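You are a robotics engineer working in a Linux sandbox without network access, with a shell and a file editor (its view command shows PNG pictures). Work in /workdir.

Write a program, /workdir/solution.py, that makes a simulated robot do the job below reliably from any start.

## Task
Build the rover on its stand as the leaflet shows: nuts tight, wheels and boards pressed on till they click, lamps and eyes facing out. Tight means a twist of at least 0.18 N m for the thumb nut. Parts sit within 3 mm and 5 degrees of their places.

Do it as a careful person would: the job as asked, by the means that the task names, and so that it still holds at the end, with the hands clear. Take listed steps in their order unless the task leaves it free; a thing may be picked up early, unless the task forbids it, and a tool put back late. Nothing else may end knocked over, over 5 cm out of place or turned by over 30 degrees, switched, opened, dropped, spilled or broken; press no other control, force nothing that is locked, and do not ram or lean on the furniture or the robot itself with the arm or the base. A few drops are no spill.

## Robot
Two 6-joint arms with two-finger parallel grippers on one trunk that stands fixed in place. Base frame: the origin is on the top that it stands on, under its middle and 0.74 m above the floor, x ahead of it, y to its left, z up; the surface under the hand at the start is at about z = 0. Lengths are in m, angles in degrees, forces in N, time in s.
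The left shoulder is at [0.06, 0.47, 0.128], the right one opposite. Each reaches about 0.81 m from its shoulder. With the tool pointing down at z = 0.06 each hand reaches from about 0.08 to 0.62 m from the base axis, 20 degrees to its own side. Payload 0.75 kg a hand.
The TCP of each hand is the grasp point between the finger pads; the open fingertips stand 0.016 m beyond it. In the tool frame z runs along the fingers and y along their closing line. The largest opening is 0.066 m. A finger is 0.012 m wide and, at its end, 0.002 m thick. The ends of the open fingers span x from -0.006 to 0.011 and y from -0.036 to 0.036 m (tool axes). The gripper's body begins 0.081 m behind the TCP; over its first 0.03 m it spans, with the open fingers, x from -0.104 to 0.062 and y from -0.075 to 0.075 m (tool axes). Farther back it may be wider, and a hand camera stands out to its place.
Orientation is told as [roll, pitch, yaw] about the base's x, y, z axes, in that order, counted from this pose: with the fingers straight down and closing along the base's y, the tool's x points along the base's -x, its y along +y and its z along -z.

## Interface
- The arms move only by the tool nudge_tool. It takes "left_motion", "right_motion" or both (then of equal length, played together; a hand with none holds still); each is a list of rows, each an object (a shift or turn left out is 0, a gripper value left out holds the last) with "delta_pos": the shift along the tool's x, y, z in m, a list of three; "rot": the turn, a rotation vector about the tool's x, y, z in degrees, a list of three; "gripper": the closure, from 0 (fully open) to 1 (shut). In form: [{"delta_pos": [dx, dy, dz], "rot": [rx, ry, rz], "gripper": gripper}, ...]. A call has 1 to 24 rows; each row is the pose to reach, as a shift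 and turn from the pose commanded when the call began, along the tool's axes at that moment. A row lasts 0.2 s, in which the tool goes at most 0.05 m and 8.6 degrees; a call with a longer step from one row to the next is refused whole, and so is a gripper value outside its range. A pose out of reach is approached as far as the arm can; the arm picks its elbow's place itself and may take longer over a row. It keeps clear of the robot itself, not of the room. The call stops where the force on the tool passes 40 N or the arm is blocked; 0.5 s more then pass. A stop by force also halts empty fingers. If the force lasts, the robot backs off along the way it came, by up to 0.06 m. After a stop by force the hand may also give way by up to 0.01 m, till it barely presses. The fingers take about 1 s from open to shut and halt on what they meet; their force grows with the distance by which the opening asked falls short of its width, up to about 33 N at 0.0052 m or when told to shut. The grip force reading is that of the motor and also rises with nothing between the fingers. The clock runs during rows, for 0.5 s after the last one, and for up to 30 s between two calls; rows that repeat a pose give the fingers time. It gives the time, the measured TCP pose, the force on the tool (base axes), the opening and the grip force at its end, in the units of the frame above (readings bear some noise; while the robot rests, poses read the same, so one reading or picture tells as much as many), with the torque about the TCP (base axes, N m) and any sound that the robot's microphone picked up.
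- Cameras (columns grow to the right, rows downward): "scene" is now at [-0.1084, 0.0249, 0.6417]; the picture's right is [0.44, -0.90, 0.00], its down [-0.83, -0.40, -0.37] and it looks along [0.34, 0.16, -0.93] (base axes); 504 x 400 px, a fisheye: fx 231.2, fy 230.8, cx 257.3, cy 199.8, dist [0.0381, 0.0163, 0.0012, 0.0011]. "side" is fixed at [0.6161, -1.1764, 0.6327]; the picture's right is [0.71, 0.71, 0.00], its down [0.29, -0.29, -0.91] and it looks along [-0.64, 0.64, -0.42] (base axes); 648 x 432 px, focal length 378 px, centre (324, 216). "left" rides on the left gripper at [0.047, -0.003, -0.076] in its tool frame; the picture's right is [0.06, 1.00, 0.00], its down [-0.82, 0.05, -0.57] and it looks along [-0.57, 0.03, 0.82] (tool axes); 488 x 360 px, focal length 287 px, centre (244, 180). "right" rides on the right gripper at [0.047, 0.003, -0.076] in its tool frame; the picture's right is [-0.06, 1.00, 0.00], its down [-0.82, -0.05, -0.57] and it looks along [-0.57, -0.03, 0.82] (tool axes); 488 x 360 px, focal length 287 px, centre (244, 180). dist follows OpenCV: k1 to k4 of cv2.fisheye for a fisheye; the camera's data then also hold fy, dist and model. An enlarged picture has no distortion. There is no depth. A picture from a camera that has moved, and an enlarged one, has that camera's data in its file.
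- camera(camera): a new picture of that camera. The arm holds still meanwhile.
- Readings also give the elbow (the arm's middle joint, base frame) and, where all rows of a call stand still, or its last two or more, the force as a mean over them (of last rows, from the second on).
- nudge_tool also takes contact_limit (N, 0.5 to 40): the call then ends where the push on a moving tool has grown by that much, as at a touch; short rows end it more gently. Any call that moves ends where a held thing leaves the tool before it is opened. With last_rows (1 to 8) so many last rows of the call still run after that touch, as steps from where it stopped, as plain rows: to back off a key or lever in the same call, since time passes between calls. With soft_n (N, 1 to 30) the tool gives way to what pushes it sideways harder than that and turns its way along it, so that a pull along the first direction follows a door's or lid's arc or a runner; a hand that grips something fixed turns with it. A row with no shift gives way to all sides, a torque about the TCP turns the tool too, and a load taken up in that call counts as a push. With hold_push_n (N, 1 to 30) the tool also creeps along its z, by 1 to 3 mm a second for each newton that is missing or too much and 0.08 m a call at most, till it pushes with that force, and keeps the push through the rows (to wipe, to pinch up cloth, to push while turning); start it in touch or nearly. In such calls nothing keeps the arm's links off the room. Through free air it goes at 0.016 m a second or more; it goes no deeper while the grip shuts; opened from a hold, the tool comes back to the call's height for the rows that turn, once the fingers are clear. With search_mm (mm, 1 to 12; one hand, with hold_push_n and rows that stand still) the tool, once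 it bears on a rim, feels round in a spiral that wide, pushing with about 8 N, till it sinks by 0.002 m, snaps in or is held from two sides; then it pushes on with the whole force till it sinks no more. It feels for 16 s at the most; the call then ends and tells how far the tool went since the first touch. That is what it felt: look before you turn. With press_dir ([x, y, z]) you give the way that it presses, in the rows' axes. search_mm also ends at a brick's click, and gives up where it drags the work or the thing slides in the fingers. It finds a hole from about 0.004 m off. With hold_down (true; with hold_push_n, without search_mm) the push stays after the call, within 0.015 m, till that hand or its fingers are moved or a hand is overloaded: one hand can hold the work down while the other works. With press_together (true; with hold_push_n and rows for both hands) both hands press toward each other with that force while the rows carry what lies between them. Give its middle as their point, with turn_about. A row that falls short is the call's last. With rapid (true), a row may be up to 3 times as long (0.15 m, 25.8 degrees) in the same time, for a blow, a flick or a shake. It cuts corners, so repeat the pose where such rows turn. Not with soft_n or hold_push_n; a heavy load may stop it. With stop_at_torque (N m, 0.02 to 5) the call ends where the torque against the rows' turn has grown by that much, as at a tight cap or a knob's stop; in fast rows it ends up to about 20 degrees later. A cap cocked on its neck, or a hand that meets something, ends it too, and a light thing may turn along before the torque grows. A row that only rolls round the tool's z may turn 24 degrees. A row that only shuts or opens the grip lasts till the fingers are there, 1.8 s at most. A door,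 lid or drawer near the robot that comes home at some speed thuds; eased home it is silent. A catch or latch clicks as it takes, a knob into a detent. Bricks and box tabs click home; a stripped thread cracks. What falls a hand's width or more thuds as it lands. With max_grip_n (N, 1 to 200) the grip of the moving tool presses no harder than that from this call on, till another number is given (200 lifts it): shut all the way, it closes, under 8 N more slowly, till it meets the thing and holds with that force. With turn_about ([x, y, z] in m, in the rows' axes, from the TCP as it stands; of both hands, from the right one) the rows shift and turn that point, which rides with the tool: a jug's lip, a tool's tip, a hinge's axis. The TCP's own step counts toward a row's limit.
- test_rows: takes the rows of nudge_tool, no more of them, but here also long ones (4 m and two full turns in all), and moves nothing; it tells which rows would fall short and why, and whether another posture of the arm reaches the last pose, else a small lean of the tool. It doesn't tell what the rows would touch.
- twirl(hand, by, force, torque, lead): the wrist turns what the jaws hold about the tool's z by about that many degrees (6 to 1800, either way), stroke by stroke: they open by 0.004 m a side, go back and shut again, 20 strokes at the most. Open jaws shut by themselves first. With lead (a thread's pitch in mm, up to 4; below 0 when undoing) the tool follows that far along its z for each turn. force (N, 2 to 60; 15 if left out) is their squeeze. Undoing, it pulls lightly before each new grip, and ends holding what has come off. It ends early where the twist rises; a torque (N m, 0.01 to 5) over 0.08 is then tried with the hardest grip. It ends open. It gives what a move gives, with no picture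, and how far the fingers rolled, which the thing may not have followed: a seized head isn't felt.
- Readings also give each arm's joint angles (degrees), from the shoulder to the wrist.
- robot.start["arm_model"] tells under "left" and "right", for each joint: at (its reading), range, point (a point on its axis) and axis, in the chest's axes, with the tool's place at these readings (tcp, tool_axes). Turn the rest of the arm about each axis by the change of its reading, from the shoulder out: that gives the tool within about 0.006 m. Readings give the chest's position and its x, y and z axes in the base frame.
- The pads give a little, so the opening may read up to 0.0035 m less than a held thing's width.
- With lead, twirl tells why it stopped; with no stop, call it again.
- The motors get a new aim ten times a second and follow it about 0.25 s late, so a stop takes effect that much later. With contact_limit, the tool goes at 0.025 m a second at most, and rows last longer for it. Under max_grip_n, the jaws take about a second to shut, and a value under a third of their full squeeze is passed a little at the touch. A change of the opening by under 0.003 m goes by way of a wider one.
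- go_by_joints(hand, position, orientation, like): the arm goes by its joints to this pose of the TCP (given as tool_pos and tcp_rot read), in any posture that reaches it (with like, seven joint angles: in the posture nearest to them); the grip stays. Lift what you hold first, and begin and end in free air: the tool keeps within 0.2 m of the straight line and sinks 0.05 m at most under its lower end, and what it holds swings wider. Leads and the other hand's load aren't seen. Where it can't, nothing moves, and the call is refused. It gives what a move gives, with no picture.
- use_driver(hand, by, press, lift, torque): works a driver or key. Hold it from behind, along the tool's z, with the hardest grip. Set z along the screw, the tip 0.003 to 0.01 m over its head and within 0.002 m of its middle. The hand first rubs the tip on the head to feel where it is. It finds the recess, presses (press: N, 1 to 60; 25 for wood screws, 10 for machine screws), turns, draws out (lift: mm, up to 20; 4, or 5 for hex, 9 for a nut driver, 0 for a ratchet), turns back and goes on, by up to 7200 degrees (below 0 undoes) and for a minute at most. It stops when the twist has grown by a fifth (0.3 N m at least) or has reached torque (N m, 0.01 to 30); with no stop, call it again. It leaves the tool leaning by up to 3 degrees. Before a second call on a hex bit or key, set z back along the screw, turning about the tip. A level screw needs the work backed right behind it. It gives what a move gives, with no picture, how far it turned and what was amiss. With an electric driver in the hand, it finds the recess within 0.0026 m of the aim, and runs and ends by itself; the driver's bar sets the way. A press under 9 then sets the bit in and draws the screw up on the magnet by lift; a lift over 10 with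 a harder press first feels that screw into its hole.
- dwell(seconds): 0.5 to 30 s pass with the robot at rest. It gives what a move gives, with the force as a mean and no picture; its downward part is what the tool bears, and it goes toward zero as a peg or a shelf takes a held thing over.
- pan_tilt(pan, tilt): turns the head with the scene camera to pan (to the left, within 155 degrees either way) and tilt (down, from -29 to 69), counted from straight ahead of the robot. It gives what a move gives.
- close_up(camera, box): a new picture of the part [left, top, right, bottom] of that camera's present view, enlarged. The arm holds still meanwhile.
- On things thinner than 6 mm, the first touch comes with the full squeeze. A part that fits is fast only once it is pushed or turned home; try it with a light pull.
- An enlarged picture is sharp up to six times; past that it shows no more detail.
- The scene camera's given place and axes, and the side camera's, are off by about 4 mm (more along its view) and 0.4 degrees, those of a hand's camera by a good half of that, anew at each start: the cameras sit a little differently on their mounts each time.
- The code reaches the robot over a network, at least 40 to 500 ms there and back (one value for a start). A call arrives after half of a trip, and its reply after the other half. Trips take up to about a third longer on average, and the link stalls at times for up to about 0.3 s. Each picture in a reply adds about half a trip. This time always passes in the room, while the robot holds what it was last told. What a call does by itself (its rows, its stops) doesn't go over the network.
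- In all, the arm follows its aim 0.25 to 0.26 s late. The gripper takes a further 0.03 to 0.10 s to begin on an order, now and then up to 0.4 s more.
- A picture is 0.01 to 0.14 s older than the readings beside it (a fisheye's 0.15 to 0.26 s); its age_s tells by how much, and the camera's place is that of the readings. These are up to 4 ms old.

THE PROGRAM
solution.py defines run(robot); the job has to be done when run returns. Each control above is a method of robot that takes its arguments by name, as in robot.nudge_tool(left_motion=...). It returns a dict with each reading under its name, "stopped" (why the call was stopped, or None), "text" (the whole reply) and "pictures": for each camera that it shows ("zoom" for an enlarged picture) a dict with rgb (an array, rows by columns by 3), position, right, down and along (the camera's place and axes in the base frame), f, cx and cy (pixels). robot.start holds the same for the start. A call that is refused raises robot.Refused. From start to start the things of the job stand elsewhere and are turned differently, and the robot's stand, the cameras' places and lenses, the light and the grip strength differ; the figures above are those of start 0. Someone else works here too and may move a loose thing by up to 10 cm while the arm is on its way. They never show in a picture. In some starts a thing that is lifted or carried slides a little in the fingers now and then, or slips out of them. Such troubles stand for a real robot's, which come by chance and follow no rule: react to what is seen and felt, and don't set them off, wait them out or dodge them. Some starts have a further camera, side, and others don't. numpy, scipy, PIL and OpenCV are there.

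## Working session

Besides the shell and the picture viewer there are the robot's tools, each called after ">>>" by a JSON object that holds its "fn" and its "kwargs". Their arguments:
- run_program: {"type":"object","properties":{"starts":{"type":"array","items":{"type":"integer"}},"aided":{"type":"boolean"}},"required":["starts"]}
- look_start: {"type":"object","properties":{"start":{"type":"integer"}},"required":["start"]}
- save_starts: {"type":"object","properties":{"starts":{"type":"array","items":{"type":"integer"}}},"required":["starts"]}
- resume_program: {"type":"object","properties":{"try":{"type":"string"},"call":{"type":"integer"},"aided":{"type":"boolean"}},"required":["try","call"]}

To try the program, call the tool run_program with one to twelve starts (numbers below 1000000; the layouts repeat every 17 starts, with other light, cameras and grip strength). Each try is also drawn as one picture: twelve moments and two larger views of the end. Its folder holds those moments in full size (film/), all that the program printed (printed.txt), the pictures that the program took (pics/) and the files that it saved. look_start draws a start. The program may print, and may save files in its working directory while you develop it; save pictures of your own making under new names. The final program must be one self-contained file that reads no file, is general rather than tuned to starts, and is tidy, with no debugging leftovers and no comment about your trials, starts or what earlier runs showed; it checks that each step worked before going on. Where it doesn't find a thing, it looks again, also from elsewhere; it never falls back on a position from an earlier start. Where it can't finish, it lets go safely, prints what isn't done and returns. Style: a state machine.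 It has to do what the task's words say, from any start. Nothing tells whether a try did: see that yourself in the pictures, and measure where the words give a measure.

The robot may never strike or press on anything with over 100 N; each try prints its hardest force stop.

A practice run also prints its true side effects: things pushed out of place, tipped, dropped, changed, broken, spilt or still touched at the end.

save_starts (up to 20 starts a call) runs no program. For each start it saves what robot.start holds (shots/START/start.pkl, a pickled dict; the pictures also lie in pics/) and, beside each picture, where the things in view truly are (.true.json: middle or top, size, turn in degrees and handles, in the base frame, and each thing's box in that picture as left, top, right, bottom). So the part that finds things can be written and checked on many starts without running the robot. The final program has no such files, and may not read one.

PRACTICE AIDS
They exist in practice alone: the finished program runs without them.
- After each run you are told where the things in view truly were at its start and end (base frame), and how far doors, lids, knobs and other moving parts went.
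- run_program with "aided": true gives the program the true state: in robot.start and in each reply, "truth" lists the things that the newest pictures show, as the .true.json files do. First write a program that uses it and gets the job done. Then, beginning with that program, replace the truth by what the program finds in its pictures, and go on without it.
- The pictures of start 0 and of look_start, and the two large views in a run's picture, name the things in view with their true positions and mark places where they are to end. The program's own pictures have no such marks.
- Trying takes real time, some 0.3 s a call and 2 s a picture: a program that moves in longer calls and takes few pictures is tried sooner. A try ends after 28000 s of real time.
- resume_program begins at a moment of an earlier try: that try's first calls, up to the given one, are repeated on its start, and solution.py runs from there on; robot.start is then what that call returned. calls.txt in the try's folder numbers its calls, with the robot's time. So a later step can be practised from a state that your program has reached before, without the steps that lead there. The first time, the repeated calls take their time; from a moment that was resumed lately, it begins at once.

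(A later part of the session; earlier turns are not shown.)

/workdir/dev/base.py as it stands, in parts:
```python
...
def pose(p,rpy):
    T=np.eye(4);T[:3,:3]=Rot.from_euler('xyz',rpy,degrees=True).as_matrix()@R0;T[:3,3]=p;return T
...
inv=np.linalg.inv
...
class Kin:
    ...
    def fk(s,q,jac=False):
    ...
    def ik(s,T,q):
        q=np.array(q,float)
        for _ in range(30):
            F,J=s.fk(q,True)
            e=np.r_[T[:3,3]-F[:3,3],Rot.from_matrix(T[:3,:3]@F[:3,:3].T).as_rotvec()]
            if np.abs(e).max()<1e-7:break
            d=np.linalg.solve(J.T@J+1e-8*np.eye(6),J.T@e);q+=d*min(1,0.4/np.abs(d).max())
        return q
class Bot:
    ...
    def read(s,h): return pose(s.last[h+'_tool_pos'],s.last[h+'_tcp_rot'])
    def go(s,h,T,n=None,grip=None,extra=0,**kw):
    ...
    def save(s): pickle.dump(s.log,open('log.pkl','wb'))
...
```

View /workdir/runs/004_start10/film.png

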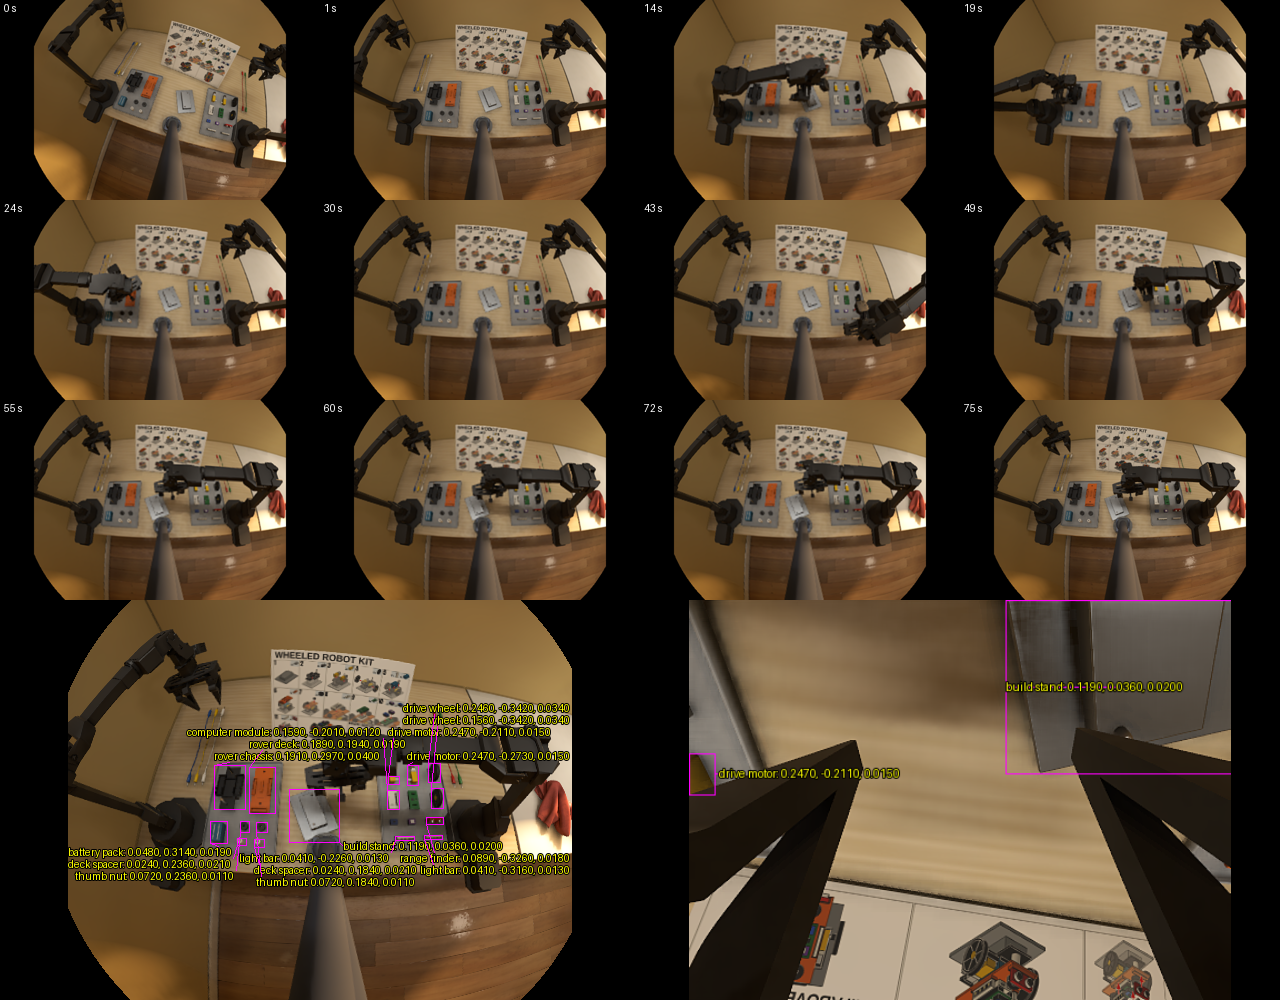

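```bash
cd /workdir
cat > tools/show.py <<'E'
import sys,pickle,re,numpy as np
from PIL import Image, ImageDraw
def tile(ims,labels,out,cols,scale=1.0):
    ims=[Image.fromarray(i) for i in ims]
    ims=[i.resize((int(i.width*scale),int(i.height*scale)),Image.LANCZOS) for i in ims]
    w=max(i.width for i in ims);h=max(i.height for i in ims);rows=(len(ims)+cols-1)//cols
    M=Image.new('RGB',(w*cols,h*rows));d=ImageDraw.Draw(M)
    for k,i in enumerate(ims):
        M.paste(i,((k%cols)*w,(k//cols)*h));d.text(((k%cols)*w+3,(k//cols)*h+3),labels[k],fill=(0,255,255))
    M.save(out)
def gam(a,g=0.6): return (255*(a/255.)**g).astype(np.uint8)
if __name__=='__main__':
    L=pickle.load(open(sys.argv[1]+'/log.pkl','rb'))
    S=[(i,e) for i,e in enumerate(L) if e[0]=='pic' and re.search(sys.argv[2],e[1]+' '+e[2]+(' Z' if e[5] is not None else ' F'))]
    tile([gam(e[3]['rgb'][::-1,::-1] if e[1]!='scene' else e[3]['rgb']) for i,e in S],[f'{i} {e[2]}' for i,e in S],sys.argv[3],int(sys.argv[4]),float(sys.argv[5]))
E
python3 tools/show.py runs/004_start10 'right (green|comp|blue|purple).* Z' tmp/a.png 4 1;python3 tools/show.py runs/004_start10 'right (motor|wheel|range|bar).* Z' tmp/b.png 4 1
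```

```text
(no output)
```

View /workdir/tmp/a.png

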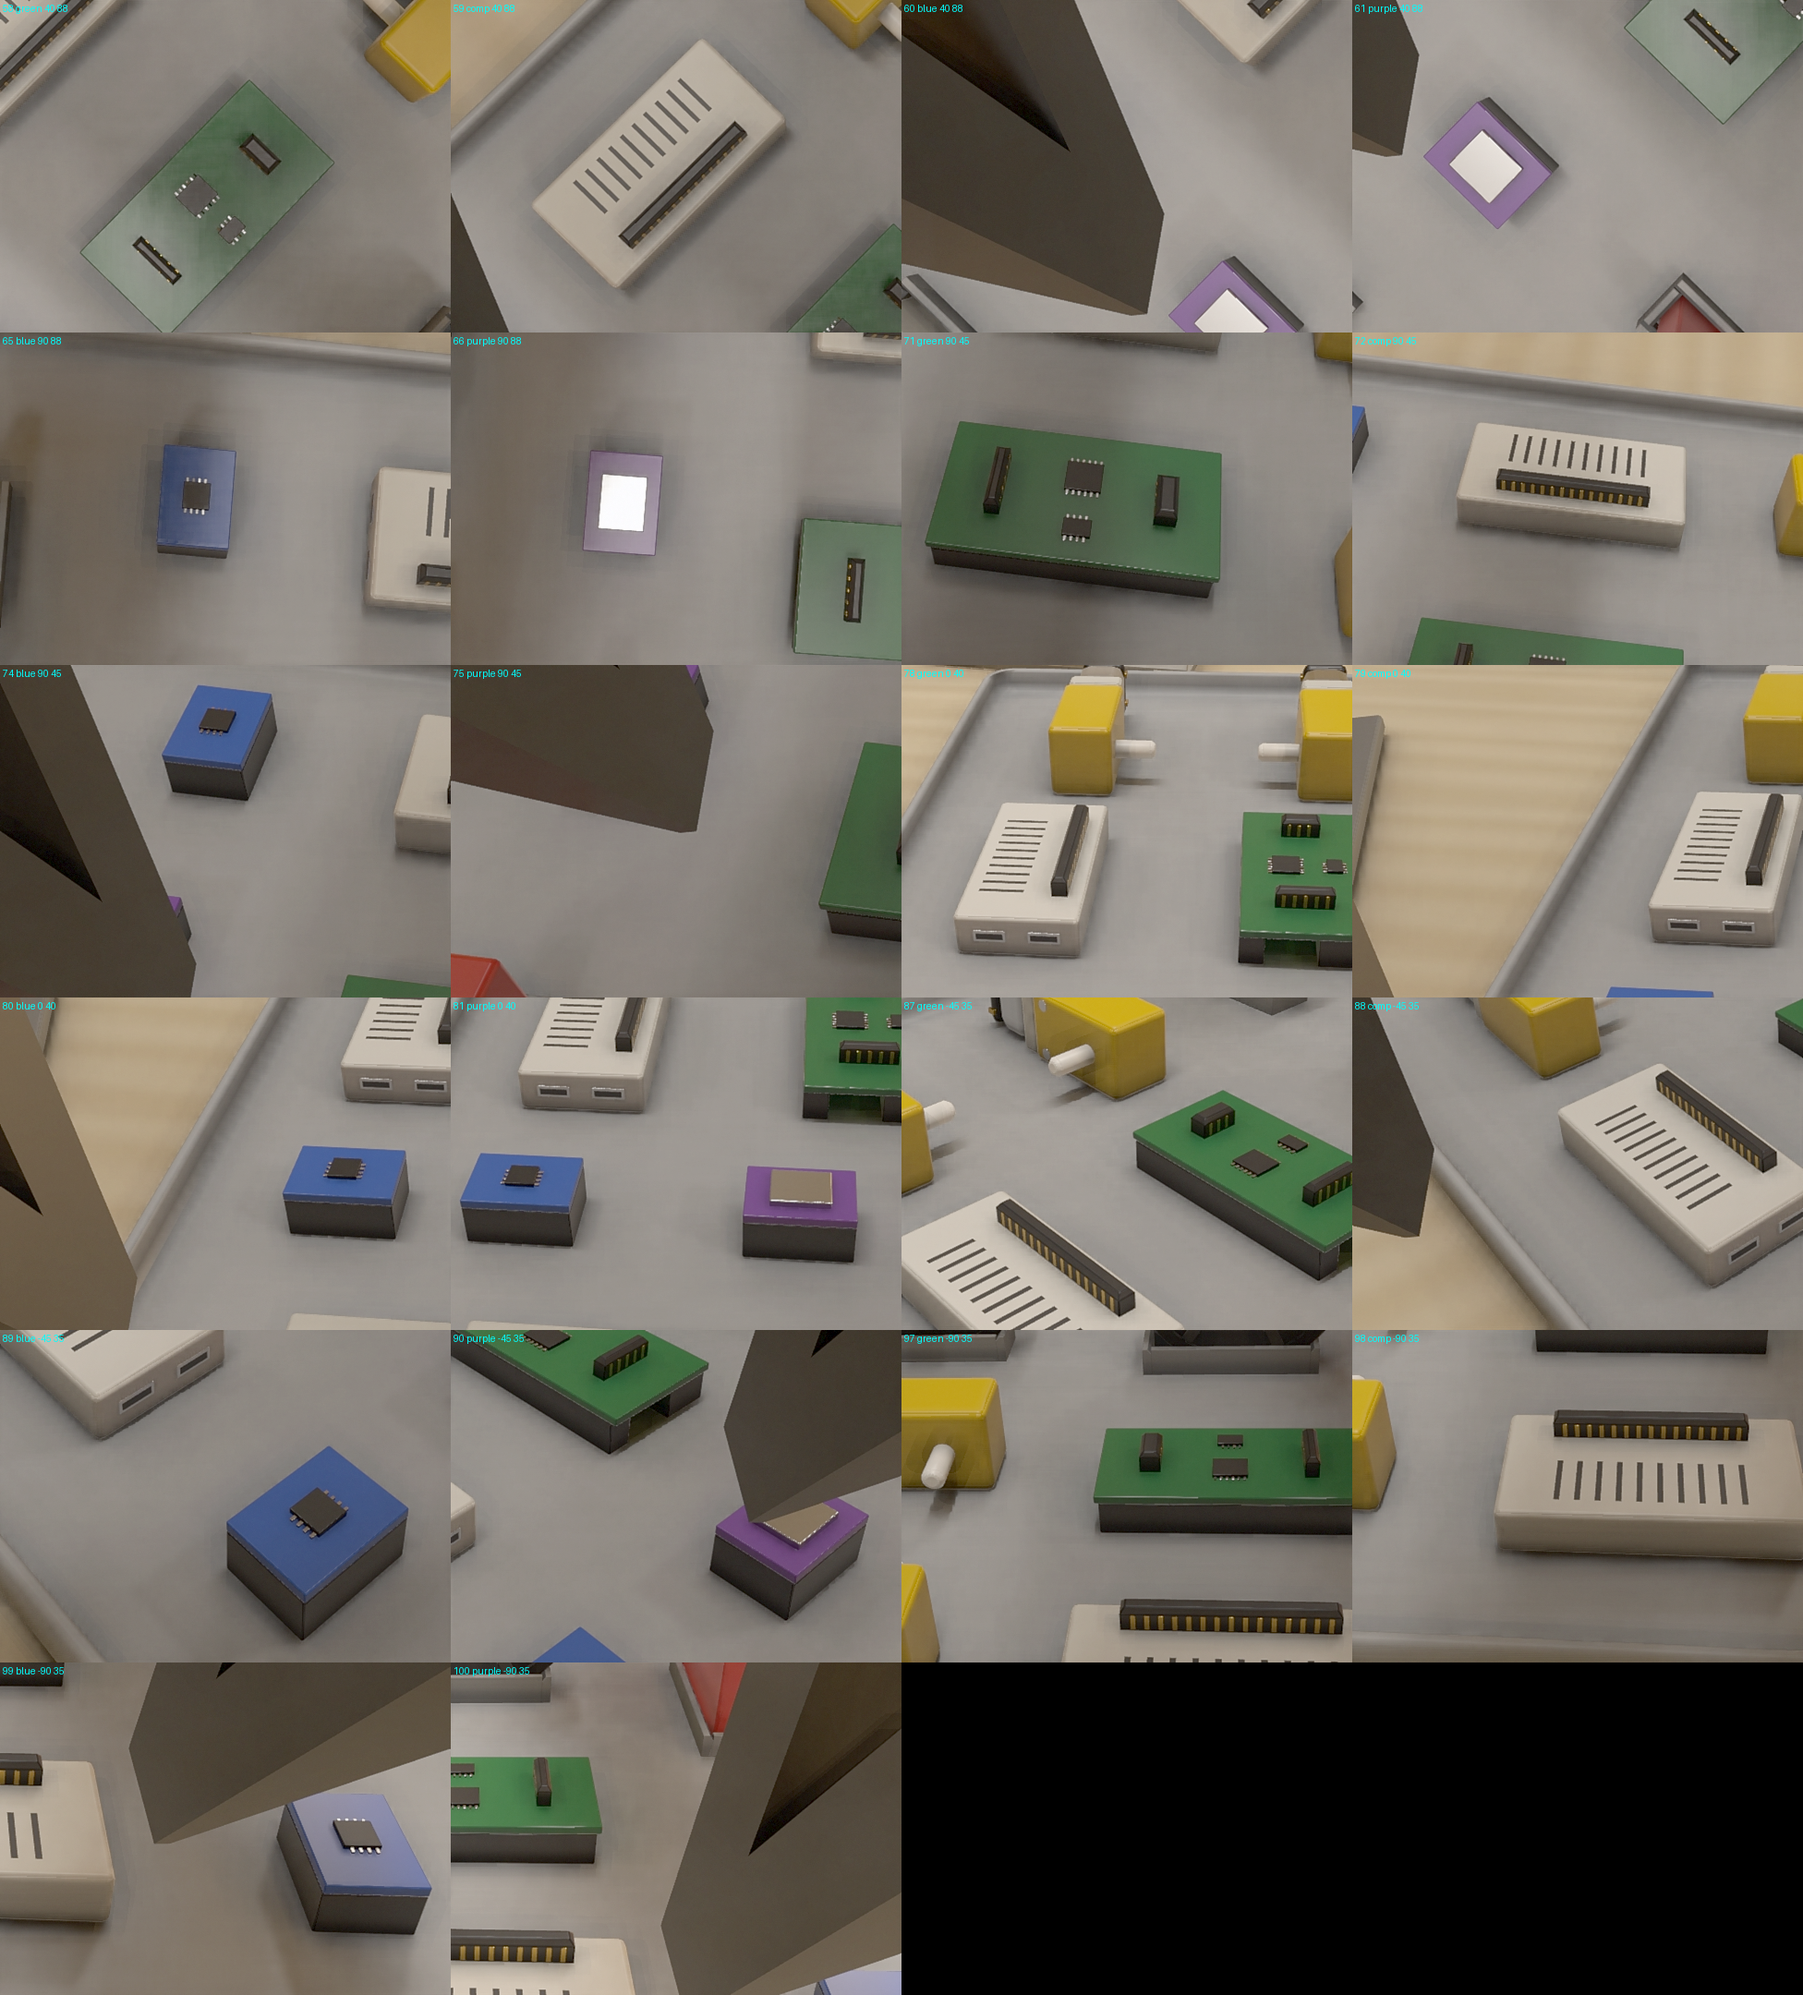

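View /workdir/tmp/b.png

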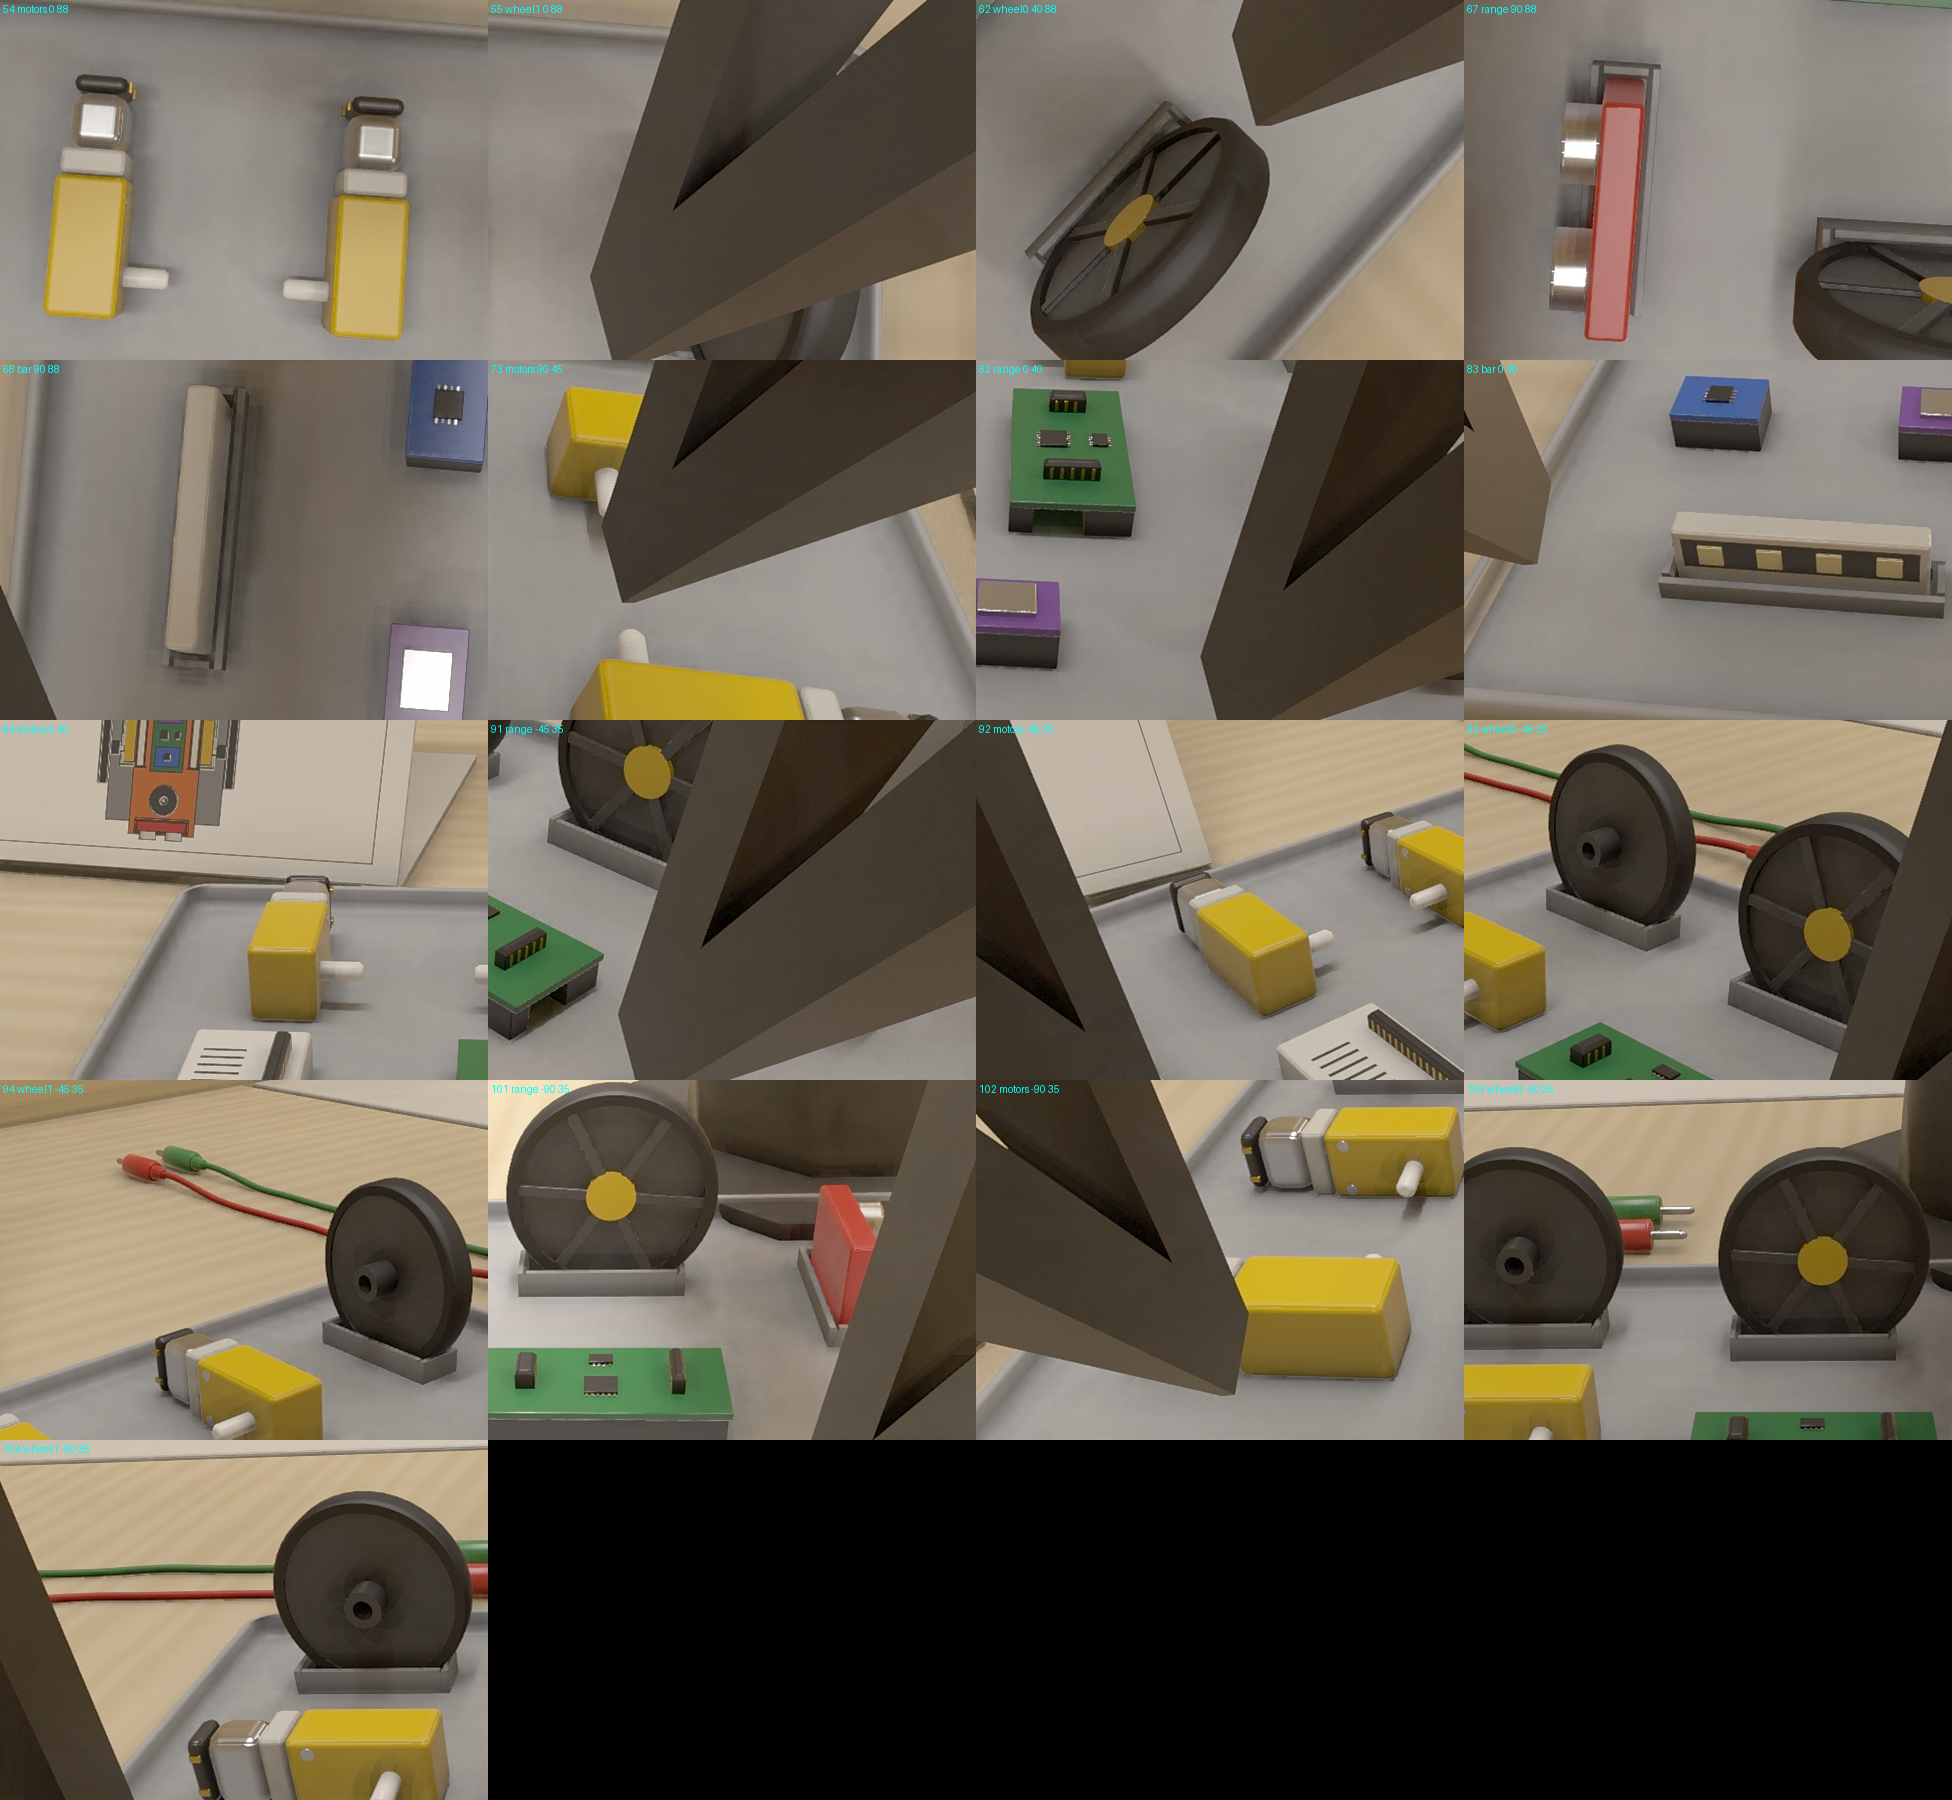

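```bash
cd /workdir; python3 tools/show.py runs/004_start10 'left (chassis|stand|deck -90 88|nuts -90 88|battery -90|deck 85).* Z' tmp/a.png 4 1
```

```text
(no output)
```

View /workdir/tmp/a.png

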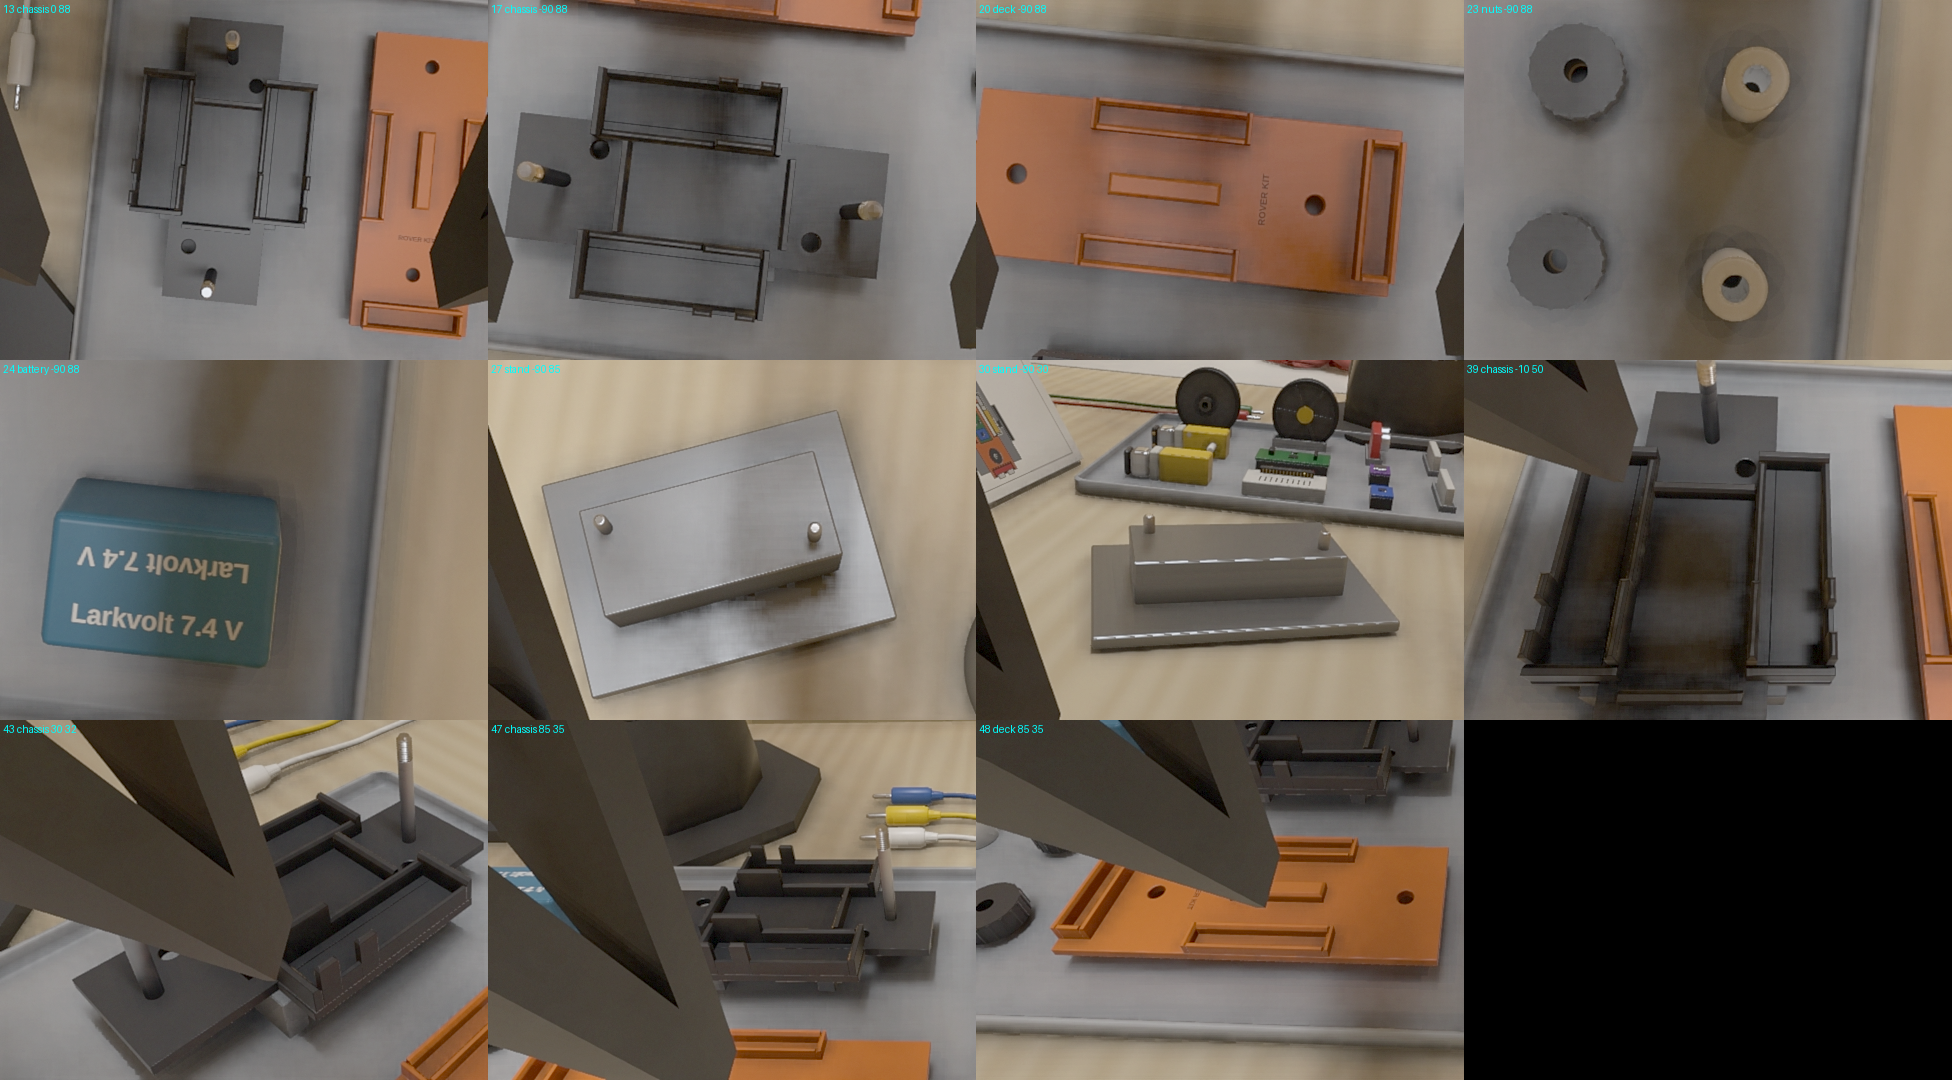

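```bash
cd /workdir; cat > solution.py <<'E'
import sys; sys.path.insert(0,'/workdir/dev')
from base import *
def run(robot):
    t0=time.time()
    b=Bot(robot);h='right';K=b.kin[h];rng=np.random.default_rng(0);out=[]
    b.go('right',pose([.18,-.2,.2],[0,0,0]))
    b.go('right',pose([.17,-.02,.12],[0,0,0]))
    q0=K.ik(b.cmd[h],b.q(h))
    def play(qs,tag,qd):
        rows=[]
        for q in qs:
            D=inv(b.cmd[h])@K.fk(q);rows.append({'delta_pos':list(D[:3,3]),'rot':list(Rot.from_matrix(D[:3,:3]).as_rotvec(degrees=True))})
        b.last=robot.nudge_tool(right_motion=rows);b.cmd[h]=K.fk(qs[-1])
        out.append((tag,qd,qs,b.read(h),K.ik(b.read(h),q0),b.last))
    rad=np.radians
    dead=rad([.25,.9,.55,.45,.4,.3])
    for i in range(12):
        qd=q0+rad(rng.uniform(-.2,.2,6));o=rad([1,-2.6,1.8,1.5,1.5,1.2])
        play([qd+o,qd+o,qd+o/2,qd],'back',qd)
    for i in range(12):
        qd=q0+rad(rng.uniform(-.2,.2,6));o=rad([1,-2.6,1.8,1.5,1.5,1.2])
        play([qd+o,qd+o,qd],'backfast',qd)
    for i in range(12):
        qd=q0+rad(rng.uniform(-.2,.2,6))
        play([qd+dead*a*(-1)**k for k,a in enumerate(np.linspace(3,0,10))],'dither',qd)
    for i in range(12):
        qd=q0+rad(rng.uniform(-.2,.2,6))
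        play([qd+dead*a*(-1)**k for k,a in enumerate(np.linspace(2,.5,6)) for _ in (0,1)]+[qd],'dither2',qd)
    for a in list(np.arange(0,2.5,.1))+list(np.arange(2.5,0,-.1)):
        qd=q0+rad(a)*np.array([1,1,-1,1,1,1]);play([qd],'ramp',qd)
    for i in range(3):
        b.last=robot.dwell(seconds=1);out.append(('dwell',qd,[],b.read(h),K.ik(b.read(h),q0),b.last))
    pickle.dump((K,q0,out),open('fr.pkl','wb'));print(time.time()-t0)
E
```

```text
(no output)
```

>>> {"fn": "run_program", "kwargs": {"starts": [1,2]}}

```text
start 1: the program crashed; ended at 35 s after 27 calls; force stops 0; side effects: none; picture: runs/005_start1/film.png
truly, at the start (base frame, m): build stand middle [0.176, -0.01, 0.02], turned -86.0 degrees; rover chassis middle [0.186, 0.279, 0.04], turned -99.0 degrees; battery pack middle [0.047, 0.317, 0.019], turned -99.0 degrees; rover deck middle [0.168, 0.177, 0.019], turned -99.0 degrees; range finder middle [0.077, -0.324, 0.018], turned -81.0 degrees; drive motor middle [0.226, -0.247, 0.015], turned 9.0 degrees; deck spacer middle [0.011, 0.244, 0.021], turned -99.0 degrees; light bar middle [0.015, -0.232, 0.013], turned -171.0 degrees; drive motor middle [0.216, -0.186, 0.015], turned 9.0 degrees; deck spacer middle [0.003, 0.192, 0.021], turned -99.0 degrees; light bar middle [0.029, -0.321, 0.013], turned -171.0 degrees; drive wheel middle [0.147, -0.33, 0.034], turned 9.0 degrees; drive wheel middle [0.236, -0.316, 0.034], turned 9.0 degrees; thumb nut middle [0.059, 0.236, 0.011], turned -99.0 degrees; thumb nut middle [0.051, 0.185, 0.011], turned -99.0 degrees; computer module middle [0.128, -0.19, 0.012], turned -81.0 degrees
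truly, at the end (base frame, m): build stand middle [0.176, -0.01, 0.02], turned -86.0 degrees; rover chassis middle [0.186, 0.279, 0.04], turned -99.0 degrees; battery pack middle [0.047, 0.317, 0.019], turned -99.0 degrees; rover deck middle [0.168, 0.177, 0.019], turned -99.0 degrees; range finder middle [0.077, -0.324, 0.018], turned -81.0 degrees; drive motor middle [0.226, -0.247, 0.015], turned 9.0 degrees; deck spacer middle [0.011, 0.244, 0.021], turned -99.0 degrees; light bar middle [0.015, -0.232, 0.013], turned -171.0 degrees; drive motor middle [0.216, -0.186, 0.015], turned 9.0 degrees; deck spacer middle [0.003, 0.192, 0.021], turned -99.0 degrees; light bar middle [0.029, -0.321, 0.013], turned -171.0 degrees; drive wheel middle [0.147, -0.33, 0.034], turned 9.0 degrees; drive wheel middle [0.236, -0.316, 0.034], turned 9.0 degrees; thumb nut middle [0.059, 0.236, 0.011], turned -99.0 degrees; thumb nut middle [0.051, 0.185, 0.011], turned -99.0 degrees; computer module middle [0.128, -0.19, 0.012], turned -81.0 degrees
Traceback (most recent call last):
  File "solution.py", line 25, in run
    play([qd+dead*a*(-1)**k for k,a in enumerate(np.linspace(3,0,10))],'dither',qd)
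    ~~~~^^^^^^^^^^^^^^^^^^^^^^^^^^^^^^^^^^^^^^^^^^^^^^^^^^^^^^^^^^^^^^^^^^^^^^^^^^^
  File "solution.py", line 13, in play
    b.last=robot.nudge_tool(right_motion=rows);b.cmd[h]=K.fk(qs[-1])
           ~~~~~~~~~~~~~~~~^^^^^^^^^^^^^^^^^^^
Refused: row 2 steps farther than a row can; nothing moved

start 2: the program crashed; ended at 43 s after 27 calls; force stops 0; side effects: none; picture: runs/005_start2/film.png
truly, at the start (base frame, m): build stand middle [0.192, 0.02, 0.02], turned -79.0 degrees; rover chassis middle [0.194, 0.277, 0.04], turned -86.0 degrees; battery pack middle [0.05, 0.285, 0.019], turned -86.0 degrees; rover deck middle [0.199, 0.174, 0.019], turned -86.0 degrees; range finder middle [0.075, -0.316, 0.018], turned -93.0 degrees; drive motor middle [0.235, -0.271, 0.015], turned -3.0 degrees; deck spacer middle [0.031, 0.205, 0.021], turned -86.0 degrees; light bar middle [0.032, -0.214, 0.013], turned 177.0 degrees; drive motor middle [0.238, -0.209, 0.015], turned -3.0 degrees; deck spacer middle [0.034, 0.153, 0.021], turned -86.0 degrees; light bar middle [0.028, -0.304, 0.013], turned 177.0 degrees; drive wheel middle [0.142, -0.336, 0.034], turned -3.0 degrees; drive wheel middle [0.232, -0.34, 0.034], turned -3.0 degrees; thumb nut middle [0.079, 0.209, 0.011], turned -86.0 degrees; thumb nut middle [0.082, 0.157, 0.011], turned -86.0 degrees; computer module middle [0.151, -0.195, 0.012], turned -93.0 degrees
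truly, at the end (base frame, m): build stand middle [0.192, 0.02, 0.02], turned -79.0 degrees; rover chassis middle [0.194, 0.277, 0.04], turned -86.0 degrees; battery pack middle [0.05, 0.285, 0.019], turned -86.0 degrees; rover deck middle [0.199, 0.174, 0.019], turned -86.0 degrees; range finder middle [0.075, -0.316, 0.018], turned -93.0 degrees; drive motor middle [0.235, -0.271, 0.015], turned -3.0 degrees; deck spacer middle [0.031, 0.205, 0.021], turned -86.0 degrees; light bar middle [0.032, -0.214, 0.013], turned 177.0 degrees; drive motor middle [0.238, -0.209, 0.015], turned -3.0 degrees; deck spacer middle [0.034, 0.153, 0.021], turned -86.0 degrees; light bar middle [0.028, -0.304, 0.013], turned 177.0 degrees; drive wheel middle [0.142, -0.336, 0.034], turned -3.0 degrees; drive wheel middle [0.232, -0.34, 0.034], turned -3.0 degrees; thumb nut middle [0.079, 0.209, 0.011], turned -86.0 degrees; thumb nut middle [0.082, 0.157, 0.011], turned -86.0 degrees; computer module middle [0.151, -0.195, 0.012], turned -93.0 degrees
Traceback (most recent call last):
  File "solution.py", line 25, in run
    play([qd+dead*a*(-1)**k for k,a in enumerate(np.linspace(3,0,10))],'dither',qd)
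    ~~~~^^^^^^^^^^^^^^^^^^^^^^^^^^^^^^^^^^^^^^^^^^^^^^^^^^^^^^^^^^^^^^^^^^^^^^^^^^^
  File "solution.py", line 13, in play
    b.last=robot.nudge_tool(right_motion=rows);b.cmd[h]=K.fk(qs[-1])
           ~~~~~~~~~~~~~~~~^^^^^^^^^^^^^^^^^^^
Refused: row 2 steps farther than a row can; nothing moved
```

```bash
cd /workdir; cat > tools/fr.py <<'E'
import sys; sys.path.insert(0,'/workdir/dev')
from base import *
np.set_printoptions(precision=2,suppress=True,linewidth=200)
for n,d in enumerate(sys.argv[1:]):
    K,q0,out=pickle.load(open(d+'/fr.pkl','rb'))
    print('ik-vs-read joints std',np.std([np.degrees(o[4])-np.array(o[5]['right_joint angles'])[[0,1,3,4,5,6]] for o in out],0),np.mean([np.degrees(o[4])-np.array(o[5]['right_joint angles'])[[0,1,3,4,5,6]] for o in out],0))
    for tag in dict.fromkeys(o[0] for o in out):
        S=[o for o in out if o[0]==tag][1:]
        e=np.degrees([o[4]-o[1] for o in S]);p=np.array([(o[3]-K.fk(o[1]))[:3,3] for o in S])*1e3
        print(tag,'q',e.mean(0),e.std(0),'p',p.mean(0),p.std(0))
    if n==0:
      S=[o for o in out if o[0] in('ramp','dwell')]
      for j in range(6):
        if S: print(j,' '.join('%.2f'%np.degrees(o[4]-q0)[j] for o in S))
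E
python3 tools/fr.py runs/005_start1 runs/005_start2
```

```text
Traceback (most recent call last):
  File "/workdir/tools/fr.py", line 5, in <module>
    K,q0,out=pickle.load(open(d+'/fr.pkl','rb'))
                         ~~~~^^^^^^^^^^^^^^^^^^
FileNotFoundError: [Errno 2] No such file or directory: 'runs/005_start1/fr.pkl'
```

```bash
cd /workdir; sed -i 's/dead=rad(\[.25,.9,.55,.45,.4,.3\])/dead=rad([.25,.9,-.55,.45,.4,.3])/; s/np.linspace(3,0,10)/np.linspace(2.4,0,10)/' solution.py
```

```text
(no output)
```

>>> {"fn": "run_program", "kwargs": {"starts": [1,2], "aided": true}}

```text
start 1: the program ran to its end; ended at 148 s after 103 calls; force stops 0; side effects: none; picture: runs/006_start1/film.png
truly, at the start (base frame, m): build stand middle [0.176, -0.01, 0.02], turned -86.0 degrees; rover chassis middle [0.186, 0.279, 0.04], turned -99.0 degrees; battery pack middle [0.047, 0.317, 0.019], turned -99.0 degrees; rover deck middle [0.168, 0.177, 0.019], turned -99.0 degrees; range finder middle [0.077, -0.324, 0.018], turned -81.0 degrees; drive motor middle [0.226, -0.247, 0.015], turned 9.0 degrees; deck spacer middle [0.011, 0.244, 0.021], turned -99.0 degrees; light bar middle [0.015, -0.232, 0.013], turned -171.0 degrees; drive motor middle [0.216, -0.186, 0.015], turned 9.0 degrees; deck spacer middle [0.003, 0.192, 0.021], turned -99.0 degrees; light bar middle [0.029, -0.321, 0.013], turned -171.0 degrees; drive wheel middle [0.147, -0.33, 0.034], turned 9.0 degrees; drive wheel middle [0.236, -0.316, 0.034], turned 9.0 degrees; thumb nut middle [0.059, 0.236, 0.011], turned -99.0 degrees; thumb nut middle [0.051, 0.185, 0.011], turned -99.0 degrees; computer module middle [0.128, -0.19, 0.012], turned -81.0 degrees
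truly, at the end (base frame, m): build stand middle [0.176, -0.01, 0.02], turned -86.0 degrees; rover chassis middle [0.186, 0.279, 0.04], turned -99.0 degrees; battery pack middle [0.047, 0.317, 0.019], turned -99.0 degrees; rover deck middle [0.168, 0.177, 0.019], turned -99.0 degrees; range finder middle [0.077, -0.324, 0.018], turned -81.0 degrees; drive motor middle [0.226, -0.247, 0.015], turned 9.0 degrees; deck spacer middle [0.011, 0.244, 0.021], turned -99.0 degrees; light bar middle [0.015, -0.232, 0.013], turned -171.0 degrees; drive motor middle [0.216, -0.186, 0.015], turned 9.0 degrees; deck spacer middle [0.003, 0.192, 0.021], turned -99.0 degrees; light bar middle [0.029, -0.321, 0.013], turned -171.0 degrees; drive wheel middle [0.147, -0.33, 0.034], turned 9.0 degrees; drive wheel middle [0.236, -0.316, 0.034], turned 9.0 degrees; thumb nut middle [0.059, 0.236, 0.011], turned -99.0 degrees; thumb nut middle [0.051, 0.185, 0.011], turned -99.0 degrees; computer module middle [0.128, -0.19, 0.012], turned -81.0 degrees
130.39814567565918

start 2: the program ran to its end; ended at 182 s after 103 calls; force stops 0; side effects: none; picture: runs/006_start2/film.png
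truly, at the start (base frame, m): build stand middle [0.192, 0.02, 0.02], turned -79.0 degrees; rover chassis middle [0.194, 0.277, 0.04], turned -86.0 degrees; battery pack middle [0.05, 0.285, 0.019], turned -86.0 degrees; rover deck middle [0.199, 0.174, 0.019], turned -86.0 degrees; range finder middle [0.075, -0.316, 0.018], turned -93.0 degrees; drive motor middle [0.235, -0.271, 0.015], turned -3.0 degrees; deck spacer middle [0.031, 0.205, 0.021], turned -86.0 degrees; light bar middle [0.032, -0.214, 0.013], turned 177.0 degrees; drive motor middle [0.238, -0.209, 0.015], turned -3.0 degrees; deck spacer middle [0.034, 0.153, 0.021], turned -86.0 degrees; light bar middle [0.028, -0.304, 0.013], turned 177.0 degrees; drive wheel middle [0.142, -0.336, 0.034], turned -3.0 degrees; drive wheel middle [0.232, -0.34, 0.034], turned -3.0 degrees; thumb nut middle [0.079, 0.209, 0.011], turned -86.0 degrees; thumb nut middle [0.082, 0.157, 0.011], turned -86.0 degrees; computer module middle [0.151, -0.195, 0.012], turned -93.0 degrees
truly, at the end (base frame, m): build stand middle [0.192, 0.02, 0.02], turned -79.0 degrees; rover chassis middle [0.194, 0.277, 0.04], turned -86.0 degrees; battery pack middle [0.05, 0.285, 0.019], turned -86.0 degrees; rover deck middle [0.199, 0.174, 0.019], turned -86.0 degrees; range finder middle [0.075, -0.316, 0.018], turned -93.0 degrees; drive motor middle [0.235, -0.271, 0.015], turned -3.0 degrees; deck spacer middle [0.031, 0.205, 0.021], turned -86.0 degrees; light bar middle [0.032, -0.214, 0.013], turned 177.0 degrees; drive motor middle [0.238, -0.209, 0.015], turned -3.0 degrees; deck spacer middle [0.034, 0.153, 0.021], turned -86.0 degrees; light bar middle [0.028, -0.304, 0.013], turned 177.0 degrees; drive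 wheel middle [0.142, -0.336, 0.034], turned -3.0 degrees; drive wheel middle [0.232, -0.34, 0.034], turned -3.0 degrees; thumb nut middle [0.079, 0.209, 0.011], turned -86.0 degrees; thumb nut middle [0.082, 0.157, 0.011], turned -86.0 degrees; computer module middle [0.151, -0.195, 0.012], turned -93.0 degrees
154.7231731414795
```

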